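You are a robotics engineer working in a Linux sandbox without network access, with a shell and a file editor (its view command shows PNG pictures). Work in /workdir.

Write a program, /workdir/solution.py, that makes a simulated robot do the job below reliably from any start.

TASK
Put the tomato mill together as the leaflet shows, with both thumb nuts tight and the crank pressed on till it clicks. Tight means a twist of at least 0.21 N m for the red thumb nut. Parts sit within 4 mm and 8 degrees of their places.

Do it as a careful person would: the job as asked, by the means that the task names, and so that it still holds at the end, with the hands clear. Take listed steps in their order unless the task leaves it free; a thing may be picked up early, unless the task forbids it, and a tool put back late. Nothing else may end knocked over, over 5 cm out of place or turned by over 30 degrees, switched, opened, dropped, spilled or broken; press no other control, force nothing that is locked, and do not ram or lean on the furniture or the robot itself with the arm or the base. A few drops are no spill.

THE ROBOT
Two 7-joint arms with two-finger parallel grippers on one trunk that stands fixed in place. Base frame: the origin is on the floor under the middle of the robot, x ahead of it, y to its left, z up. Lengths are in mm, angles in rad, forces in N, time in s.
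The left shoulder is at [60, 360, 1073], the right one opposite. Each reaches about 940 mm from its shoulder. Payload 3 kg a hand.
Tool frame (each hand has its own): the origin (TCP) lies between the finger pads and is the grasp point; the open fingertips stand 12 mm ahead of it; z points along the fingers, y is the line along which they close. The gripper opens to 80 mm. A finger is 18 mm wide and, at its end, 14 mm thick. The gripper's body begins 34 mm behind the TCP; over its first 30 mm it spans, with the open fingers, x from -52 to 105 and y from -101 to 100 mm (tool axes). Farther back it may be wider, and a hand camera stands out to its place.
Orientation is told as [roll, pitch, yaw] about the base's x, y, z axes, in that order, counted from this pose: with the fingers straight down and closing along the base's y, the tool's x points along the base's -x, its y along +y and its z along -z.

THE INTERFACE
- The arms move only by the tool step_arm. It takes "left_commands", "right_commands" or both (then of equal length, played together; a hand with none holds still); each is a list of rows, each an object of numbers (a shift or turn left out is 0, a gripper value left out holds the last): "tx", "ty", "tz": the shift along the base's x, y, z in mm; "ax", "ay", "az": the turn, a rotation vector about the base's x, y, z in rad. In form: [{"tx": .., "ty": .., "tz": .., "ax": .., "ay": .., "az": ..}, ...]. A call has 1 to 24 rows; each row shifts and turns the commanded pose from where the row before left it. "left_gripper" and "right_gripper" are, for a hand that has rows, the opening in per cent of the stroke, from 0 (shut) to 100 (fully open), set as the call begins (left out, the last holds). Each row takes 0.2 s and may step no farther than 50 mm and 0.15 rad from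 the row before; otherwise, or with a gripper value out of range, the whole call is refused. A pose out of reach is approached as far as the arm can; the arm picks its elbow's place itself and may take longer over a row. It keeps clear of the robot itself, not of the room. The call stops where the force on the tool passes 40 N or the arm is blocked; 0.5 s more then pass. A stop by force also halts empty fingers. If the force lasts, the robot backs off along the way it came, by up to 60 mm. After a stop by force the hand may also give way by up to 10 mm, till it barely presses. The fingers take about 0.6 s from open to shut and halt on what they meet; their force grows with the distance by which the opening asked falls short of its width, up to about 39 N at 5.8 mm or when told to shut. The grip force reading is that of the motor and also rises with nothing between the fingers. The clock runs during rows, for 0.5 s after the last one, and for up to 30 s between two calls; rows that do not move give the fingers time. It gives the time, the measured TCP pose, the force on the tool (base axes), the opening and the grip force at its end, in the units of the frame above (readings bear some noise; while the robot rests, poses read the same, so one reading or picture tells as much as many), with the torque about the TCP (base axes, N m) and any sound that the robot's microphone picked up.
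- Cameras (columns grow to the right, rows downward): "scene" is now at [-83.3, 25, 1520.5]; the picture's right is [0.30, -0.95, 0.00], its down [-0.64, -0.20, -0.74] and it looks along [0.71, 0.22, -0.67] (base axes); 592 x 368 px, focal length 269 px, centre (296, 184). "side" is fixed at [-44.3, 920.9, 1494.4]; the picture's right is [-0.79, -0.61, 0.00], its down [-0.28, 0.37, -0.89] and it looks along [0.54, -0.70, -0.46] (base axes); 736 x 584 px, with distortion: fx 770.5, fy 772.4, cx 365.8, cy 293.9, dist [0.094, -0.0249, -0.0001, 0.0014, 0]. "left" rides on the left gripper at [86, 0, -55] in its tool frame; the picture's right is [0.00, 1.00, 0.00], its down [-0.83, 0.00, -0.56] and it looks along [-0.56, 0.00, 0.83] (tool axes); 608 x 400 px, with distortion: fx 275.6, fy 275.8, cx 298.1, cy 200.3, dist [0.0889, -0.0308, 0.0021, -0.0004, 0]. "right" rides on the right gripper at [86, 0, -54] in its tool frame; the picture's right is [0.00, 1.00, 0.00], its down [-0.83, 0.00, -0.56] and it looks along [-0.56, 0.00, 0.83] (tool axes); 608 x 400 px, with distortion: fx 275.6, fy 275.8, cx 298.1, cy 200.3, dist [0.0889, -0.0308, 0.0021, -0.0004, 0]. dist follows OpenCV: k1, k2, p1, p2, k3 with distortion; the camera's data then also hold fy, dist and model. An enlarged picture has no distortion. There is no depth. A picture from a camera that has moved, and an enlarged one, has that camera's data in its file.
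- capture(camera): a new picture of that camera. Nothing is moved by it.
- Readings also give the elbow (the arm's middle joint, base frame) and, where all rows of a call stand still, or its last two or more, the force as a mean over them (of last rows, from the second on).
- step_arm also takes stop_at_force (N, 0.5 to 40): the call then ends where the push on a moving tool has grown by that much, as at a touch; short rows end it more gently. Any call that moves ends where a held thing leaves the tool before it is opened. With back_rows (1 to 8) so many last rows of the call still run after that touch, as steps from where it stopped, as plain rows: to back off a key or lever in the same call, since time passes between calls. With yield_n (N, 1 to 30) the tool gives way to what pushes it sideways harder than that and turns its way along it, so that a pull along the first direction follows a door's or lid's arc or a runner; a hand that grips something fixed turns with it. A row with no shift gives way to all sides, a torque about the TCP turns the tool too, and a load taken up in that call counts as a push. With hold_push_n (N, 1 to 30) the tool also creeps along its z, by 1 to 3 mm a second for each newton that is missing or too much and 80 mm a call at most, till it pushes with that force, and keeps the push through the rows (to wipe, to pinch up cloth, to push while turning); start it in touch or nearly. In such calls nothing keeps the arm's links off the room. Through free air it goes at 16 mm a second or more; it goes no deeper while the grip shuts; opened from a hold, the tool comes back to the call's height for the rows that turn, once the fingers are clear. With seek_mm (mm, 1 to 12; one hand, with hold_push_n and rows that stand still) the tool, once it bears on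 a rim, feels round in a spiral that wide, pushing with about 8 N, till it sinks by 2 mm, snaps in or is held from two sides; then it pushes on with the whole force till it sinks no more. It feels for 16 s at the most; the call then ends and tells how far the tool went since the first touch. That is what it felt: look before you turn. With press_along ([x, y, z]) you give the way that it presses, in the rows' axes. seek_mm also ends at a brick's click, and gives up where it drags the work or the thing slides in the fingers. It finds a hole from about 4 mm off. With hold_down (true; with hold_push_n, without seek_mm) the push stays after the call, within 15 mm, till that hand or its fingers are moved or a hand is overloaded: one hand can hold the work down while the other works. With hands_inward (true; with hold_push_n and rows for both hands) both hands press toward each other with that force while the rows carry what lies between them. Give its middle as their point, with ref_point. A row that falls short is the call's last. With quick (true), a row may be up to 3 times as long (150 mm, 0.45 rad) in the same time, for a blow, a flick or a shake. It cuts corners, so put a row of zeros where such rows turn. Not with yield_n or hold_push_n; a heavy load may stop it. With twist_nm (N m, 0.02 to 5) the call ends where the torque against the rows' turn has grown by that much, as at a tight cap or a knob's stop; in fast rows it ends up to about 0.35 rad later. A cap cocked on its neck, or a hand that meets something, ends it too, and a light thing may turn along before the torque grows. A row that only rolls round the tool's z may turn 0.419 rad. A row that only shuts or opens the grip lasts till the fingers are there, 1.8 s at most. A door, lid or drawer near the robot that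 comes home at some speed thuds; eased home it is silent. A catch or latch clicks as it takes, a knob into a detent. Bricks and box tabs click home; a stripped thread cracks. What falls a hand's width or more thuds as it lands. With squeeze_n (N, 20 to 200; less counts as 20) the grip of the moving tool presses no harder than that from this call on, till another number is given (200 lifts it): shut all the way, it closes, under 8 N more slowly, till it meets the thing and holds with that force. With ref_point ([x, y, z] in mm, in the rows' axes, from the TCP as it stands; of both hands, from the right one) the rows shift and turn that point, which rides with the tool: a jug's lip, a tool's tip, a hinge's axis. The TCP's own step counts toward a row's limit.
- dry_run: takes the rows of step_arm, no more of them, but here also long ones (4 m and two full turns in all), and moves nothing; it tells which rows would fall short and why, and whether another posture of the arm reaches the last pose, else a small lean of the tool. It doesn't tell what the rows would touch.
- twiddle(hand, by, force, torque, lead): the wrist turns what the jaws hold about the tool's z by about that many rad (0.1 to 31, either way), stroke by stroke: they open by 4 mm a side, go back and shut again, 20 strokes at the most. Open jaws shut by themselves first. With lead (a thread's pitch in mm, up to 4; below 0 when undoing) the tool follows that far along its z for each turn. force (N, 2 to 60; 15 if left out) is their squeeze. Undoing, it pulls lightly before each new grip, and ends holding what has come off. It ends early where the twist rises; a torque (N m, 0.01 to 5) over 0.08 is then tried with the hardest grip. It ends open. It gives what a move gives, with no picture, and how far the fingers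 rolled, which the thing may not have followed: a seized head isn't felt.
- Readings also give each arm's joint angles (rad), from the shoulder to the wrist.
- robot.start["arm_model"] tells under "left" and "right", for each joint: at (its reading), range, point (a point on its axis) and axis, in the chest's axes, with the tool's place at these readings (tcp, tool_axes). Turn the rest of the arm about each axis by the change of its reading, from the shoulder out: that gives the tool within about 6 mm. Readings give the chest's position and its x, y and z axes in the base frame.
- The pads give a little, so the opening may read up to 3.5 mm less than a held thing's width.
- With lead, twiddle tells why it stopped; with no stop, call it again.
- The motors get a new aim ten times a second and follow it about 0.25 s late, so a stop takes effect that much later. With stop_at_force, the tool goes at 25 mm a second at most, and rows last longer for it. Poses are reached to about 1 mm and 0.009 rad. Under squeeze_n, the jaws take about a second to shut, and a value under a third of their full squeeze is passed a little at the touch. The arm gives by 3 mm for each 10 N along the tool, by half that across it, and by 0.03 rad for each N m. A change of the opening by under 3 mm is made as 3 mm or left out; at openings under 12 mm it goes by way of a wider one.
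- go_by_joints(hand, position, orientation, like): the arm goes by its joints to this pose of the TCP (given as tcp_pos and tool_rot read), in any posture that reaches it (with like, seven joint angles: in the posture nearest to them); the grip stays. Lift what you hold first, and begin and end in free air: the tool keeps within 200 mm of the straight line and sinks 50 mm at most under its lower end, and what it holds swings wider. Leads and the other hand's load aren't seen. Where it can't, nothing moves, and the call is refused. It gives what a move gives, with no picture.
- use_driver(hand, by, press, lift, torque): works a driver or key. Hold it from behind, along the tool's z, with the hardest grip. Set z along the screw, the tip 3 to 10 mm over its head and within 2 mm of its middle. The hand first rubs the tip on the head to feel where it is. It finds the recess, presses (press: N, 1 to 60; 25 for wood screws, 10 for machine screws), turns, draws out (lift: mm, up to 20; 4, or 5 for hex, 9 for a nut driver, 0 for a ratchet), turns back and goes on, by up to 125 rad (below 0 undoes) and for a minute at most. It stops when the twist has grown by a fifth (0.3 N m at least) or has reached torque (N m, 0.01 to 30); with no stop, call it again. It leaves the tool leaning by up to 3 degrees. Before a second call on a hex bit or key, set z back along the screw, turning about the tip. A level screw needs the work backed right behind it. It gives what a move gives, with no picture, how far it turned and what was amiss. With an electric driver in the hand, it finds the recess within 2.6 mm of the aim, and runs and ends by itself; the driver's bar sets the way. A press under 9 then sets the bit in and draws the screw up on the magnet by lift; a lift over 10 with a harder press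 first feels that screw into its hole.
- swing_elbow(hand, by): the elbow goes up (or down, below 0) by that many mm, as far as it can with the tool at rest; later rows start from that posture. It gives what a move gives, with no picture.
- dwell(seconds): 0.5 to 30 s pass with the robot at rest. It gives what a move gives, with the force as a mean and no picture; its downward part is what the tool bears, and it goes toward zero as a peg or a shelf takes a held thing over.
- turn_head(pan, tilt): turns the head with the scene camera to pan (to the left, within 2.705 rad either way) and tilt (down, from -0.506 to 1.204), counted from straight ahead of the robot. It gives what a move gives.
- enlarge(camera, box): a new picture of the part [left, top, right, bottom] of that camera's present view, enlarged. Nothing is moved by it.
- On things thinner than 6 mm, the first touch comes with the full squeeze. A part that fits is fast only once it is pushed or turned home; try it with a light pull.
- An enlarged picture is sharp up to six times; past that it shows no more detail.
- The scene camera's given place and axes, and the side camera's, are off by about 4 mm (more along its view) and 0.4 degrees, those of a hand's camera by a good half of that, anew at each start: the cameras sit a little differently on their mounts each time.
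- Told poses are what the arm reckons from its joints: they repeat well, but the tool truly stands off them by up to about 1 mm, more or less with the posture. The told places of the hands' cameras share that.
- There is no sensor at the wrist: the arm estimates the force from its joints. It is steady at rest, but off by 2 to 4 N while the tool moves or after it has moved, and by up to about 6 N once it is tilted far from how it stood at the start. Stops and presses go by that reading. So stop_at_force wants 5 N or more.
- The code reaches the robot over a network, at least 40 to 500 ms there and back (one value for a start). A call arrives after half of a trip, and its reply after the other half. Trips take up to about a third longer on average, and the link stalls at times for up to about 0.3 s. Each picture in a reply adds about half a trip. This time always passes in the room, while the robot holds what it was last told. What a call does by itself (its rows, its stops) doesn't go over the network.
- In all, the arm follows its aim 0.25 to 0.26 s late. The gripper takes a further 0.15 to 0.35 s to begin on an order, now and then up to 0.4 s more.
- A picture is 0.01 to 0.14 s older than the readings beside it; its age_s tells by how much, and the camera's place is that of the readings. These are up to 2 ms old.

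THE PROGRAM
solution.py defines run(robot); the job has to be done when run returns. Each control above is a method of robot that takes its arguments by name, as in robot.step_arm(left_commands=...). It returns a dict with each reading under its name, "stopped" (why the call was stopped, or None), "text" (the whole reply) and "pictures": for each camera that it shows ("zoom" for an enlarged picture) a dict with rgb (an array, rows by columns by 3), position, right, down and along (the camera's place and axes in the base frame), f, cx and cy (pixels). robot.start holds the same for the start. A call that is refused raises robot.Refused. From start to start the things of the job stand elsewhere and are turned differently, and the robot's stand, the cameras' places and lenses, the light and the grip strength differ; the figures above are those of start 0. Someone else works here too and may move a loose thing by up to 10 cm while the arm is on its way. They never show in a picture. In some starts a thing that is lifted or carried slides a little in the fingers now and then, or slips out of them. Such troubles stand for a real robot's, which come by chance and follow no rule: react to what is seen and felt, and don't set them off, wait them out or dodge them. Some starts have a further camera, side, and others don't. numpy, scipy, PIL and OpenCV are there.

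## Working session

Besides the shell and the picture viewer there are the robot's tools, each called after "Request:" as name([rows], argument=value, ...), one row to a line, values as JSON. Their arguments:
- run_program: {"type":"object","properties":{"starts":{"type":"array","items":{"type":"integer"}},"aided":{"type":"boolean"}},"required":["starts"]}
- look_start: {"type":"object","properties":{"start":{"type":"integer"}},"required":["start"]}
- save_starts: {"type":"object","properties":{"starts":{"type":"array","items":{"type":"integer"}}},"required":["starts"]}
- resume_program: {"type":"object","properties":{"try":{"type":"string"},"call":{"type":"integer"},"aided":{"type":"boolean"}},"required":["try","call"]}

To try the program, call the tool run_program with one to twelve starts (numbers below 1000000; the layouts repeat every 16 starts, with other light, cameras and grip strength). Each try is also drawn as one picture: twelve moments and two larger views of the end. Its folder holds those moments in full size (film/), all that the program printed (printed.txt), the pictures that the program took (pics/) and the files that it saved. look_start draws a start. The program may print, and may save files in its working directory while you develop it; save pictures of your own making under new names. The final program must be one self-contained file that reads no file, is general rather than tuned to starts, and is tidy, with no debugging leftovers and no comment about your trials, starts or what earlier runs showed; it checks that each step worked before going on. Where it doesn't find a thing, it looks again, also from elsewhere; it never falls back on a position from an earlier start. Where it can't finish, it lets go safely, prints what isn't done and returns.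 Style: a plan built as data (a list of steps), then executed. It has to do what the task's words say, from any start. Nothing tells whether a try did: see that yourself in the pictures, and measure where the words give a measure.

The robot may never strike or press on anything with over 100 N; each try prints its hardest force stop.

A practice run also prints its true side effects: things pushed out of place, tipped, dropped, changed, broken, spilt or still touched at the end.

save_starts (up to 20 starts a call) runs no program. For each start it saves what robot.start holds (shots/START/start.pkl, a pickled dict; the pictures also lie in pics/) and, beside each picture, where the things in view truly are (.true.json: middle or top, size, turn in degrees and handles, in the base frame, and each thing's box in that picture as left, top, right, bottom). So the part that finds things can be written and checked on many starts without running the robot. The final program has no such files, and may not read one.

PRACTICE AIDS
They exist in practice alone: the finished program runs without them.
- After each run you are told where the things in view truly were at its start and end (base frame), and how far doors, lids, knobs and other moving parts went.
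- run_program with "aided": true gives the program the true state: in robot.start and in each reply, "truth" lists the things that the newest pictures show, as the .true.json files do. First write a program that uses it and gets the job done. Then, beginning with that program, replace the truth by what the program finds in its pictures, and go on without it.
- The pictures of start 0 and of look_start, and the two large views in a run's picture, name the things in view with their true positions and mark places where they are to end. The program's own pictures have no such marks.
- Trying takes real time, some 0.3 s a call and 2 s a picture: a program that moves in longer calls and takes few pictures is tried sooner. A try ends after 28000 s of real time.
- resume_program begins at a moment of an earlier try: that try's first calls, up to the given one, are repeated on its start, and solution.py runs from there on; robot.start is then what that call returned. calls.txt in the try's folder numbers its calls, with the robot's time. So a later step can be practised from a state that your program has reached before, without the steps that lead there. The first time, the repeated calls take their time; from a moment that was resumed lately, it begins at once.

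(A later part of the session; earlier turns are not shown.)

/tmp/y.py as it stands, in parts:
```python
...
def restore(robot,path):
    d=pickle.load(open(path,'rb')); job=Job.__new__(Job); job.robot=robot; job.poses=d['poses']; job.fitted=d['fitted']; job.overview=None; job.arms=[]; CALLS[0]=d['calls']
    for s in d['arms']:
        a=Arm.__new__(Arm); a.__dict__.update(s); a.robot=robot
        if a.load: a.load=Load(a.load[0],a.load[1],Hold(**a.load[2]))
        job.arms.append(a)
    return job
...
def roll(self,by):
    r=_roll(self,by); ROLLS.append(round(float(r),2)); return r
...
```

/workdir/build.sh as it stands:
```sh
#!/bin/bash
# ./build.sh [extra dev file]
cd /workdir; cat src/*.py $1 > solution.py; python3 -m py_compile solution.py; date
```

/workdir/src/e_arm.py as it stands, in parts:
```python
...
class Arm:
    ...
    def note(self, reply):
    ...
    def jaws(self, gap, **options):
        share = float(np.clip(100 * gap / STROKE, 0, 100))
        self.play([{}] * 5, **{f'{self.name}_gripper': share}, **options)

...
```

```bash
cd /workdir; for r in 017 018 019; do echo == $r; cut -c1-200 runs/${r}_start11/printed.txt | tail -48; done; grep -n "def _run" -A32 runs/019_start11/solution.py | tail -45
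```

```text
== 017
[386]    confirm 0.75 n1 d [-0.43 -0.38 -0.11] r [0.01 0.01 0.  ]
[389] start [-109.69   -0.46  167.95] F [-0.1  1.  -0.6] gap 29.3 , tilt: [-0.014, 0.88]
[390] down [-109.65   -0.13  166.89] F [-0.3  0.  -0.7] gap 29.3 , tilt: [-0.014, 0.88]
[391] down [-109.65   -0.13  167.09] F [-0.3  0.  -0.6] gap 29.3 , tilt: [-0.014, 0.88]
[392] down [-109.75   -0.33  165.89] F [-0.3  0.7 -0.3] gap 29.3 , tilt: [-0.014, 0.88]
[393] down [-109.95   -0.04  164.39] F [0.3 0.2 0. ] gap 29.3 , tilt: [-0.014, 0.88]
[394] down [-109.85   -0.13  163.39] F [-0.1 -0.1  0.8] gap 29.3 , tilt: [-0.014, 0.88]
[395] down [-110.14   -0.44  162.09] F [-0.6  2.2  0.7] gap 29.3 , tilt: [-0.014, 0.88]
[396] down [-110.14   -0.44  162.09] F [-3.4  0.8  1.9] gap 29.3 , tilt: [-0.014, 0.88]
[397] down [-110.14   -0.34  162.09] F [-4.   0.3  3.7] gap 29.3 , tilt: [-0.014, 0.88]
[399]    * twiddle {'hand': 'right', 'by': 12.0, 'lead': 1.0, 'torque': 0.3} right [523.1, 78.5, 914.2] F [-1.9, 0.8, -0.3] M [-0.04, -0.17, -0.02] gap 45.5 {'stopped': None, 'fingers rolled': 12.008,
[399] tw [-110.34   -0.24  160.19] F [-1.9  0.8 -0.3] gap 45.5 , tilt: [-0.014, 0.88]
fingers rolled: 12.008
strokes: 5
[401]    * twiddle {'hand': 'right', 'by': 12.0, 'lead': 1.0, 'torque': 0.3} right [523.6, 79.1, 911.9] F [-0.7, 1.0, 0.3] M [-0.01, -0.12, -0.07] gap 45.5 {'stopped': None, 'fingers rolled': 12.008, 
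[401] tw [-110.95    0.25  157.89] F [-0.7  1.   0.3] gap 45.5 , tilt: [-0.014, 0.88]
fingers rolled: 12.008
strokes: 5
[403]    * twiddle {'hand': 'right', 'by': 12.0, 'lead': 1.0, 'torque': 0.3} right [524.3, 79.0, 909.9] F [-1.5, 1.0, 0.4] M [-0.1, -0.04, 0.01] gap 45.5 {'stopped': None, 'fingers rolled': 12.008, 's
[403] tw [-110.86    0.95  155.89] F [-1.5  1.   0.4] gap 45.5 , tilt: [-0.014, 0.88]
fingers rolled: 12.008
strokes: 6
[405]    * twiddle {'hand': 'right', 'by': 12.0, 'lead': 1.0, 'torque': 0.3} right [524.1, 79.0, 909.5] F [-1.3, 0.9, -0.8] M [0.0, 0.0, 0.01] gap 45.8 {'stopped': 'the twist at the wrist rose to the 
[405] tw [-110.85    0.75  155.49] F [-1.3  0.9 -0.8] gap 45.8 , tilt: [-0.014, 0.88]
fingers rolled: 1.868
strokes: 3
stopped: the twist at the wrist rose to the torque asked for
setback end
Traceback (most recent call last):
  File "solution.py", line 1602, in run
    try: _run(Proxy(robot))
         ~~~~^^^^^^^^^^^^^^
  File "solution.py", line 1621, in _run
    j=restore(robot,'/workdir/runs/016_start11/cp_351_first_nut.pkl'); j.do(PLAN[5])
                                                                       ~~~~^^^^^^^^^
  File "solution.py", line 1594, in do
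    say('STEP',step.name); checkpoint(self,step.name.replace(' ','_')); return _do(self,step)
                                                                               ~~~^^^^^^^^^^^
  File "solution.py", line 1481, in do
    self.mount(step, move)
    ~~~~~~~~~~^^^^^^^^^^^^
  File "solution.py", line 1437, in mount
    step.finish(self, arm, pose(seat + fall * up, R))
    ~~~~~~~~~~~^^^^^^^^^^^^^^^^^^^^^^^^^^^^^^^^^^^^^^
  File "solution.py", line 1617, in screw
    raise Setback('end')
<run_path>.Setback: end
[406] end cpu 4
== 018
[398] open yaw 8.31 [524.1  78.9 909.5] F [-1.3  0.9 -0.7] M [-0.01, -0.01, -0.01] f, cx and cy of its own
[399] shut yaw 8.31 [524.   78.9 909.6] F [-0.9  0.9 -0.3] M [0.05, 0.03, 0.0] 
[400] turn yaw 7.73 [524.   79.  909.6] F [-0.8  1.2 -0.2] M [0.31, 0.23, 0.32] 
[401] turn yaw 6.47 [524.1  78.9 909.5] F [-2.2  0.5  0.7] M [0.46, -0.06, 0.17] 
[402] turn yaw 5.27 [524.1  79.  909.6] F [-0.4  0.8 -0.2] M [0.54, 0.03, 0.24] 
[403] turn yaw 4.18 [524.2  78.9 909.5] F [-0.8  0.6  0.2] M [0.09, 0.17, 0.27] 
[404] turn yaw 2.98 [524.3  78.9 909.5] F [0.2 2.  0.1] M [-0.02, -0.15, 0.29] 
[405] turn yaw 2.01 [524.4  78.9 909.5] F [-2.2  0.3  0.1] M [0.04, -0.22, 0.27] 
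[406] turn yaw 0.92 [524.4  78.8 909.5] F [0.2 0.5 0.1] M [0.16, 0.13, 0.34] 
[407] turn yaw -0.23 [524.2  78.8 909.6] F [ 1.7 -0.6  0.1] M [0.18, 0.21, 0.27] 
[408] turn yaw -1.38 [524.5  78.6 909.5] F [ 1.3 -1.7 -0.3] M [0.22, 0.05, 0.22] 
[409] turn yaw -2.41 [524.2  78.6 909.6] F [ 3.1  0.3 -0.4] M [0.16, -0.11, 0.24] 
[410] turn yaw -3.44 [524.5  78.6 909.5] F [ 0.9 -0.9  0.8] M [-0.05, 0.17, 0.22] 
[411] turn yaw -4.7 [524.5  78.  909.2] F [-0.9 -3.5  2.9] M [-0.09, 0.1, 0.16] 
[412] turn yaw -6.13 [524.8  77.3 909.4] F [ 1.2 -2.2 -0.3] M [0.45, -0.04, 0.28] 
[413] turn yaw -7.22 [525.2  77.1 909.3] F [ 0.5 -4.7  1.3] M [0.11, 0.02, 0.25] 
[414] turn yaw -8.42 [525.1  76.7 909.4] F [ 0.8 -5.5  1. ] M [0.24, -0.15, 0.22] 
[415] turn yaw -9.57 [525.4  76.7 909.5] F [ 0.8 -3.7 -0.7] M [0.2, -0.08, 0.37] 
[415] end cpu 0
== 019
[{'name': 'red thumb nut', 'centre': [464.0, -202.0, 762.0], 'size': [30.0, 30.0, 17.0], 'yaw': 63.0, 'tilt': 0, 'foot_top_z': [754.0, 771.0]}, {'name': 'red thumb nut', 'centre': [524.0, 79.0, 902.0]
free 1 [-0.03, -0.07, -0.11, -0.08, -0.08, -0.04, -0.06, -0.09]
free -1 [-0.1, -0.06, -0.1, -0.09, -0.12, -0.02, -0.1, -0.07]
1 10.9 -0.2 [-0.8  2.5 -1. ]  
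1 13.7 -0.13 [-2.6  0.5  0.7] {'bowl': -91.0, 'nut': -61.0} 
1 16.8 -0.18 [-3.5 -1.8  2.5]  
1 19.6 0.03 [-0.9  1.2  0.4] {'bowl': -91.0, 'nut': -56.0} 
1 22.6 -0.12 [-0.8  0.7  0.2]  
1 25.6 -0.08 [-4.  -1.8  1.7] {'bowl': -91.0, 'nut': -49.0} 
1 28.4 -0.03 [-1.5 -0.3  0.1]  
1 31.1 -0.07 [-1.   4.2  1.2] {'bowl': -91.0, 'nut': -44.0} 
1 34.0 -0.12 [-4.3  0.3  0.5]  
1 36.8 -0.15 [-4.3  0.5  0. ] {'bowl': -91.0, 'nut': -38.0} 
1 39.7 -0.07 [-2.3 -0.4  0. ]  
1 42.5 -0.08 [-0.8  0.2 -0.6] {'bowl': -91.0, 'nut': -32.0} 
1 45.5 -0.08 [-1.5  0.7 -0.1]  
1 48.3 -0.04 [-1.2  1.6  0. ] {'bowl': -91.0, 'nut': -27.0} 
-1 45.4 -0.12 [-1.1  0.3 -0.4]  
-1 42.6 -0.01 [-1.2  0.7 -1.1] {'bowl': -91.0, 'nut': -32.0} 
-1 39.9 -0.04 [-0.4  0.2  0.2]  
-1 37.2 0.03 [-0.2 -0.8  0.2] {'bowl': -91.0, 'nut': -37.0} 
-1 34.3 0.03 [-1.5 -0.7  1.2]  
-1 31.6 0.02 [-0.6  0.  -0.2] {'bowl': -91.0, 'nut': -43.0} 
-1 28.3 0.07 [-4.5 -0.6  0.9]  
-1 25.7 -0.03 [-1.3  3.6  0.4] {'bowl': -91.0, 'nut': -48.0} 
-1 22.6 0.02 [-1.8 -1.   1.4]  
-1 19.9 0.1 [-0.8 -1.2  0.1] {'bowl': -91.0, 'nut': -54.0} 
-1 17.0 0.17 [-2.4 -1.6  0.5]  
-1 14.4 0.12 [ 1.7  4.3 -0.2] {'bowl': -91.0, 'nut': -60.0} 
-1 11.8 0.15 [-2.5 -0.6  0.6]  
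-1 8.8 0.18 [-2.1  0.3  0.2] {'bowl': -91.0, 'nut': -65.0} 
-1 5.9 0.2 [-1.9 -2.1  1.4]  
-1 3.2 0.15 [-0.8 -1.6  0.5] {'bowl': -92.0, 'nut': -70.0} 
-1 0.4 0.34 [-1.3  1.1 -0.7]  
-1 -2.7 0.37 [1.3 2.6 0.2] {'bowl': -92.0, 'nut': -76.0} 
-1 -5.4 0.19 [ 1.4 -2.6  0.8]  
-1 -8.2 0.25 [ 1.7 -4.1 -0.4] {'bowl': -95.0, 'nut': -81.0} 
-1 -11.2 0.4 [ 1.7 -5.5  2.2]  
-1 -14.2 0.2 [ 1.1 -2.8  0.8] {'bowl': -100.0, 'nut': -87.0} 
-1 -17.0 0.37 [ 0.2 -5.8  0.8]  
-1 -19.9 0.28 [ 0.9 -5.1  2. ] {'bowl': -104.0, 'nut': -92.0} 
-1 -22.4 0.35 [ 0.3 -6.3  0.8]  
-1 -25.3 0.18 [-0.8 -4.2  0.2] {'bowl': -108.0, 'nut': -98.0} 
[476] end cpu 1
1607:def _run(robot):
1608-    j=restore(robot,'/workdir/runs/017_start11/cp_398_screw2.pkl'); arm=j.arms[1]; arm.note(robot.start); arm.aim=arm.tool
1609-    def yaw(): return round(math.degrees(math.atan2(-arm.tool[1,0],-arm.tool[0,0])),1)
1610-    def truth():
1611-        r=robot.capture(camera='right'); tr=r['truth']; tr=tr['things'] if isinstance(tr,dict) else tr
1612-        return {t['name'].split()[-1]:t['yaw'] for t in tr if t['name'].split()[-1] in('bowl','nut') and t['centre'][2]>800}, tr
1613-    print([t for t in truth()[1] if 'nut' in t['name']])
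1614-    for sgn in (1,-1):
1615-        out=[]
1616-        for k in range(8):
1617-            arm.play([{'az':sgn*0.04},{},{},{}]); out.append(arm.reply['right_wrist_torque'][2])
1618-        print('free',sgn,out)
1619-    arm.jaws(0)
1620-    for sgn,n in ((1,14),(-1,26)):
1621-        for k in range(n):
1622-            arm.play([{'az':sgn*0.025},{'az':sgn*0.025},{},{},{}]); print(sgn,yaw(),arm.reply['right_wrist_torque'][2],arm.force,truth()[0] if k%2 else '',arm.reply['text'].split('head pan')[-1][22:300].replace('\n',' | '))
```

```bash
cd /workdir && sed -n 112,140p runs/020_start11/calls.txt | head -5; grep -n twiddle runs/020_start11/calls.txt; grep -E "twiddle|proof" runs/020_start11/printed.txt | cut -c1-260; cat > /tmp/x.py <<'E'
def _run(robot):
    j=restore(robot,'/workdir/runs/020_start11/cp_422_second_nut.pkl'); arm=j.arms[1]; arm.note(robot.start); arm.aim=arm.tool
    def yaw(): return round(math.degrees(math.atan2(-arm.tool[1,0],-arm.tool[0,0])),1)
    def truth():
        r=robot.capture(camera='right'); tr=r['truth']; tr=tr['things'] if isinstance(tr,dict) else tr
        return {t['name'].split()[-1]:t['yaw'] for t in tr if t['name'].split()[-1]=='bowl' or 'nut' in t['name'] and t['centre'][1]<-100}
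    print(truth(),yaw(),arm.joints)
    print([round(arm.roll(-0.035),2) for _ in range(6)],yaw())
    arm.jaws(0); print('shut',arm.gap,arm.reply['right_finger_force'],arm.reply['right_wrist_torque'],truth())
    for k in range(20):
        m=arm.roll(0.035); print(yaw(),round(m,2),arm.reply['right_wrist_torque'],arm.force,arm.gap,arm.reply['right_finger_force'],truth() if k%2 else '')
    for k in range(3):
        robot.dwell(seconds=2.0)
E
cat dev/x_log.py /tmp/x.py > /tmp/y.py; ./build.sh /tmp/y.py
```

```text
112 171.0 s step_arm
113 171.1 s enlarge
114 175.2 s go_by_joints
115 175.3 s enlarge
116 179.3 s step_arm
394:394 715.1 s twiddle
395:395 780.2 s twiddle
396:396 817.4 s twiddle
467:467 991.5 s twiddle
468:468 1054.0 s twiddle
469:469 1088.4 s twiddle
[394]    * twiddle {'hand': 'right', 'by': 20.0, 'lead': 1.0, 'torque': 0.3} right [523.2, 78.8, 914.8] F [-0.6, 0.6, -0.5] M [-0.05, -0.06, 0.0] gap 45.3 {'stopped': None, 'fingers rolled': 17.279, 'strokes': 7}
[395]    * twiddle {'hand': 'right', 'by': 20.0, 'lead': 1.0, 'torque': 0.3} right [523.5, 79.0, 913.0] F [-1.2, 0.5, -0.5] M [0.0, -0.07, -0.03] gap 45.3 {'stopped': None, 'fingers rolled': 15.708, 'strokes': 6}
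[396]    * twiddle {'hand': 'right', 'by': 20.0, 'lead': 1.0, 'torque': 0.3} right [522.5, 79.1, 911.7] F [-1.3, 0.6, 0.6] M [0.02, -0.19, -0.12] gap 45.5 {'stopped': 'the twist at the wrist rose to the torque asked for', 'fingers rolled': 4.992, 'strokes': 4}
[414]    proof 0.315 [-0.15, -0.12, -0.06, -0.1, -0.06, 0.01] [0.08, 0.06, 0.11, 0.18, -0.08, 0.03, 0.17, 0.14, 0.39, 0.24]
[467]    * twiddle {'hand': 'right', 'by': 20.0, 'lead': 1.0, 'torque': 0.3} right [518.5, -140.5, 913.5] F [-2.2, 0.3, -0.6] M [0.08, -0.21, -0.01] gap 44.7 {'stopped': None, 'fingers rolled': 18.85, 'strokes': 7}
[468]    * twiddle {'hand': 'right', 'by': 20.0, 'lead': 1.0, 'torque': 0.3} right [518.6, -141.0, 910.0] F [-1.2, 1.3, 0.0] M [-0.2, -0.1, 0.02] gap 44.7 {'stopped': None, 'fingers rolled': 15.708, 'strokes': 6}
[469]    * twiddle {'hand': 'right', 'by': 20.0, 'lead': 1.0, 'torque': 0.3} right [517.9, -140.6, 909.3] F [-1.5, 0.1, 0.3] M [-0.05, -0.16, 0.04] gap 44.9 {'stopped': 'the twist at the wrist rose to the torque asked for', 'fingers rolled': 3.211, 'strokes': 
[487]    proof 0.322 [0.02, -0.06, -0.02, -0.05, -0.1, -0.1] [-0.08, -0.03, -0.05, -0.03, 0.01, -0.06, 0.33, 0.21, 0.26, 0.27]
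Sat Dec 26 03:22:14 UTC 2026
```

Request:
resume_program(try="020_start11", call=469, aided=true)

```text
start 11: the program ran to its end; ended at 1138 s after 42 calls; force stops 0; side effects: mill nut0 is still touched; picture: runs/022_start11/film.png
truly, at the start (base frame, mm): tomato mill bowl middle [492.0, -31.0, 829.0], turned -91.0 degrees; sieve disc middle [346.0, 247.0, 763.0], turned 94.0 degrees; mill rotor middle [690.0, 355.0, 786.0], turned 85.0 degrees; short spring middle [369.0, 148.0, 771.0], turned 122.0 degrees; cross bar middle [581.0, -333.0, 764.0], turned -91.0 degrees; bearing bush middle [538.0, 385.0, 761.0], turned 175.0 degrees; red thumb nut middle [464.0, -202.0, 762.0], turned 63.0 degrees; red thumb nut middle [456.0, -295.0, 762.0], turned -14.0 degrees; mill crank middle [489.0, -404.0, 767.0], turned 155.0 degrees; grey prep board middle [486.0, -31.0, 754.0], turned -91.0 degrees
truly, at the end (base frame, mm): tomato mill bowl middle [491.0, -31.0, 829.0], turned -92.0 degrees; sieve disc middle [520.0, -32.0, 825.0], turned 122.0 degrees; mill rotor middle [520.0, -33.0, 871.0], turned -92.0 degrees; short spring middle [521.0, -33.0, 871.0], turned -57.0 degrees; cross bar middle [521.0, -31.0, 891.0], turned -92.0 degrees; bearing bush middle [520.0, -32.0, 896.0], turned -112.0 degrees; red thumb nut middle [516.0, -142.0, 902.0], turned 73.0 degrees; red thumb nut middle [524.0, 78.0, 902.0], turned -34.0 degrees; mill crank middle [489.0, -404.0, 767.0], turned 155.0 degrees; grey prep board middle [486.0, -31.0, 754.0], turned -91.0 degrees; leaflet middle [833.0, -260.0, 873.0], turned -93.0 degrees
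{'bowl': -91.0, 'nut': 92.0} 75.9 [ 0.16  0.14  0.28  2.36 -0.07  0.65 -0.82]
[np.float64(-0.02), np.float64(-0.06), np.float64(-0.07), np.float64(-0.08), np.float64(-0.04), np.float64(-0.05)] 87.8
shut 29.3 33.9 [-0.28, -0.17, -0.2] {'bowl': -91.0, 'nut': 92.0}
86.2 0.12 [-0.07, -0.01, 0.12] [-3.8 -0.1  2.9] 29.0 33.8 
84.3 0.14 [-0.04, -0.05, 0.14] [-6.7 -0.3  2.4] 29.0 34.2 {'bowl': -92.0, 'nut': 91.0}
82.0 -0.04 [-0.15, -0.11, -0.04] [-1.3  0.4  1.6] 28.8 34.1 
80.0 0.06 [-0.02, -0.39, 0.06] [-6.4 -1.4  2.1] 28.6 33.8 {'bowl': -92.0, 'nut': 91.0}
77.9 0.01 [-0.24, -0.03, 0.01] [0.1 2.4 0.3] 28.6 33.6 
76.2 0.28 [-0.09, -0.46, 0.28] [-10.1  -4.1   5.6] 28.6 34.4 {'bowl': -91.0, 'nut': 90.0}
74.3 0.3 [-0.02, -0.18, 0.3] [-4.3 -2.2  2.3] 28.6 34.2 
72.4 0.23 [-0.2, 0.18, 0.23] [-0.6  0.1  0.2] 28.6 34.1 {'bowl': -91.0, 'nut': 88.0}
70.4 0.17 [-0.24, -0.15, 0.17] [-5.7 -1.5  2.3] 28.6 34.1 
68.4 0.24 [-0.2, -0.08, 0.24] [-1.6 -2.8  1.7] 28.6 33.6 {'bowl': -91.0, 'nut': 84.0}
66.2 0.22 [-0.16, -0.2, 0.22] [-5.9 -2.8  3.1] 28.6 33.5 
64.3 0.36 [-0.22, -0.27, 0.36] [-2.9 -2.7  0.5] 28.6 33.8 {'bowl': -91.0, 'nut': 81.0}
62.2 0.35 [-0.32, -0.19, 0.35] [-2.8  1.3  0.2] 28.6 34.3 
60.4 0.5 [0.13, 0.03, 0.5] [-2.2  0.3  0.5] 28.6 33.9 {'bowl': -92.0, 'nut': 78.0}
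58.3 0.36 [0.27, -0.18, 0.36] [-3.6 -0.2  0.8] 28.6 33.4 
56.7 0.42 [0.21, -0.12, 0.42] [-3.   0.3  1.2] 28.6 33.9 {'bowl': -92.0, 'nut': 75.0}
54.6 0.49 [0.11, -0.07, 0.49] [-1.7  0.1  1.8] 28.8 34.2 
52.4 0.48 [-0.11, -0.33, 0.48] [-2.4  0.9  0.7] 28.8 33.8 {'bowl': -92.0, 'nut': 74.0}
50.2 0.28 [0.15, -0.14, 0.28] [-2.2  1.1  0.5] 29.0 33.8 
48.3 0.17 [0.1, -0.19, 0.17] [-0.7 -0.2 -0.5] 29.0 33.8 {'bowl': -92.0, 'nut': 73.0}
[462]    * dwell {'seconds': 2.0} right [517.8, -140.6, 909.4] F [-4.5, 1.1, 1.8] M [0.02, -0.29, 0.26] gap 29.0 {'stopped': None}
[463]    * dwell {'seconds': 2.0} right [517.8, -140.6, 909.4] F [-2.1, 0.6, -0.8] M [-0.25, -0.42, -0.03] gap 29.0 {'stopped': None}
[464]    * dwell {'seconds': 2.0} right [517.8, -140.6, 909.4] F [-4.9, 1.0, 2.3] M [-0.07, -0.34, 0.18] gap 29.0 {'stopped': None}
[464] end cpu 1
```

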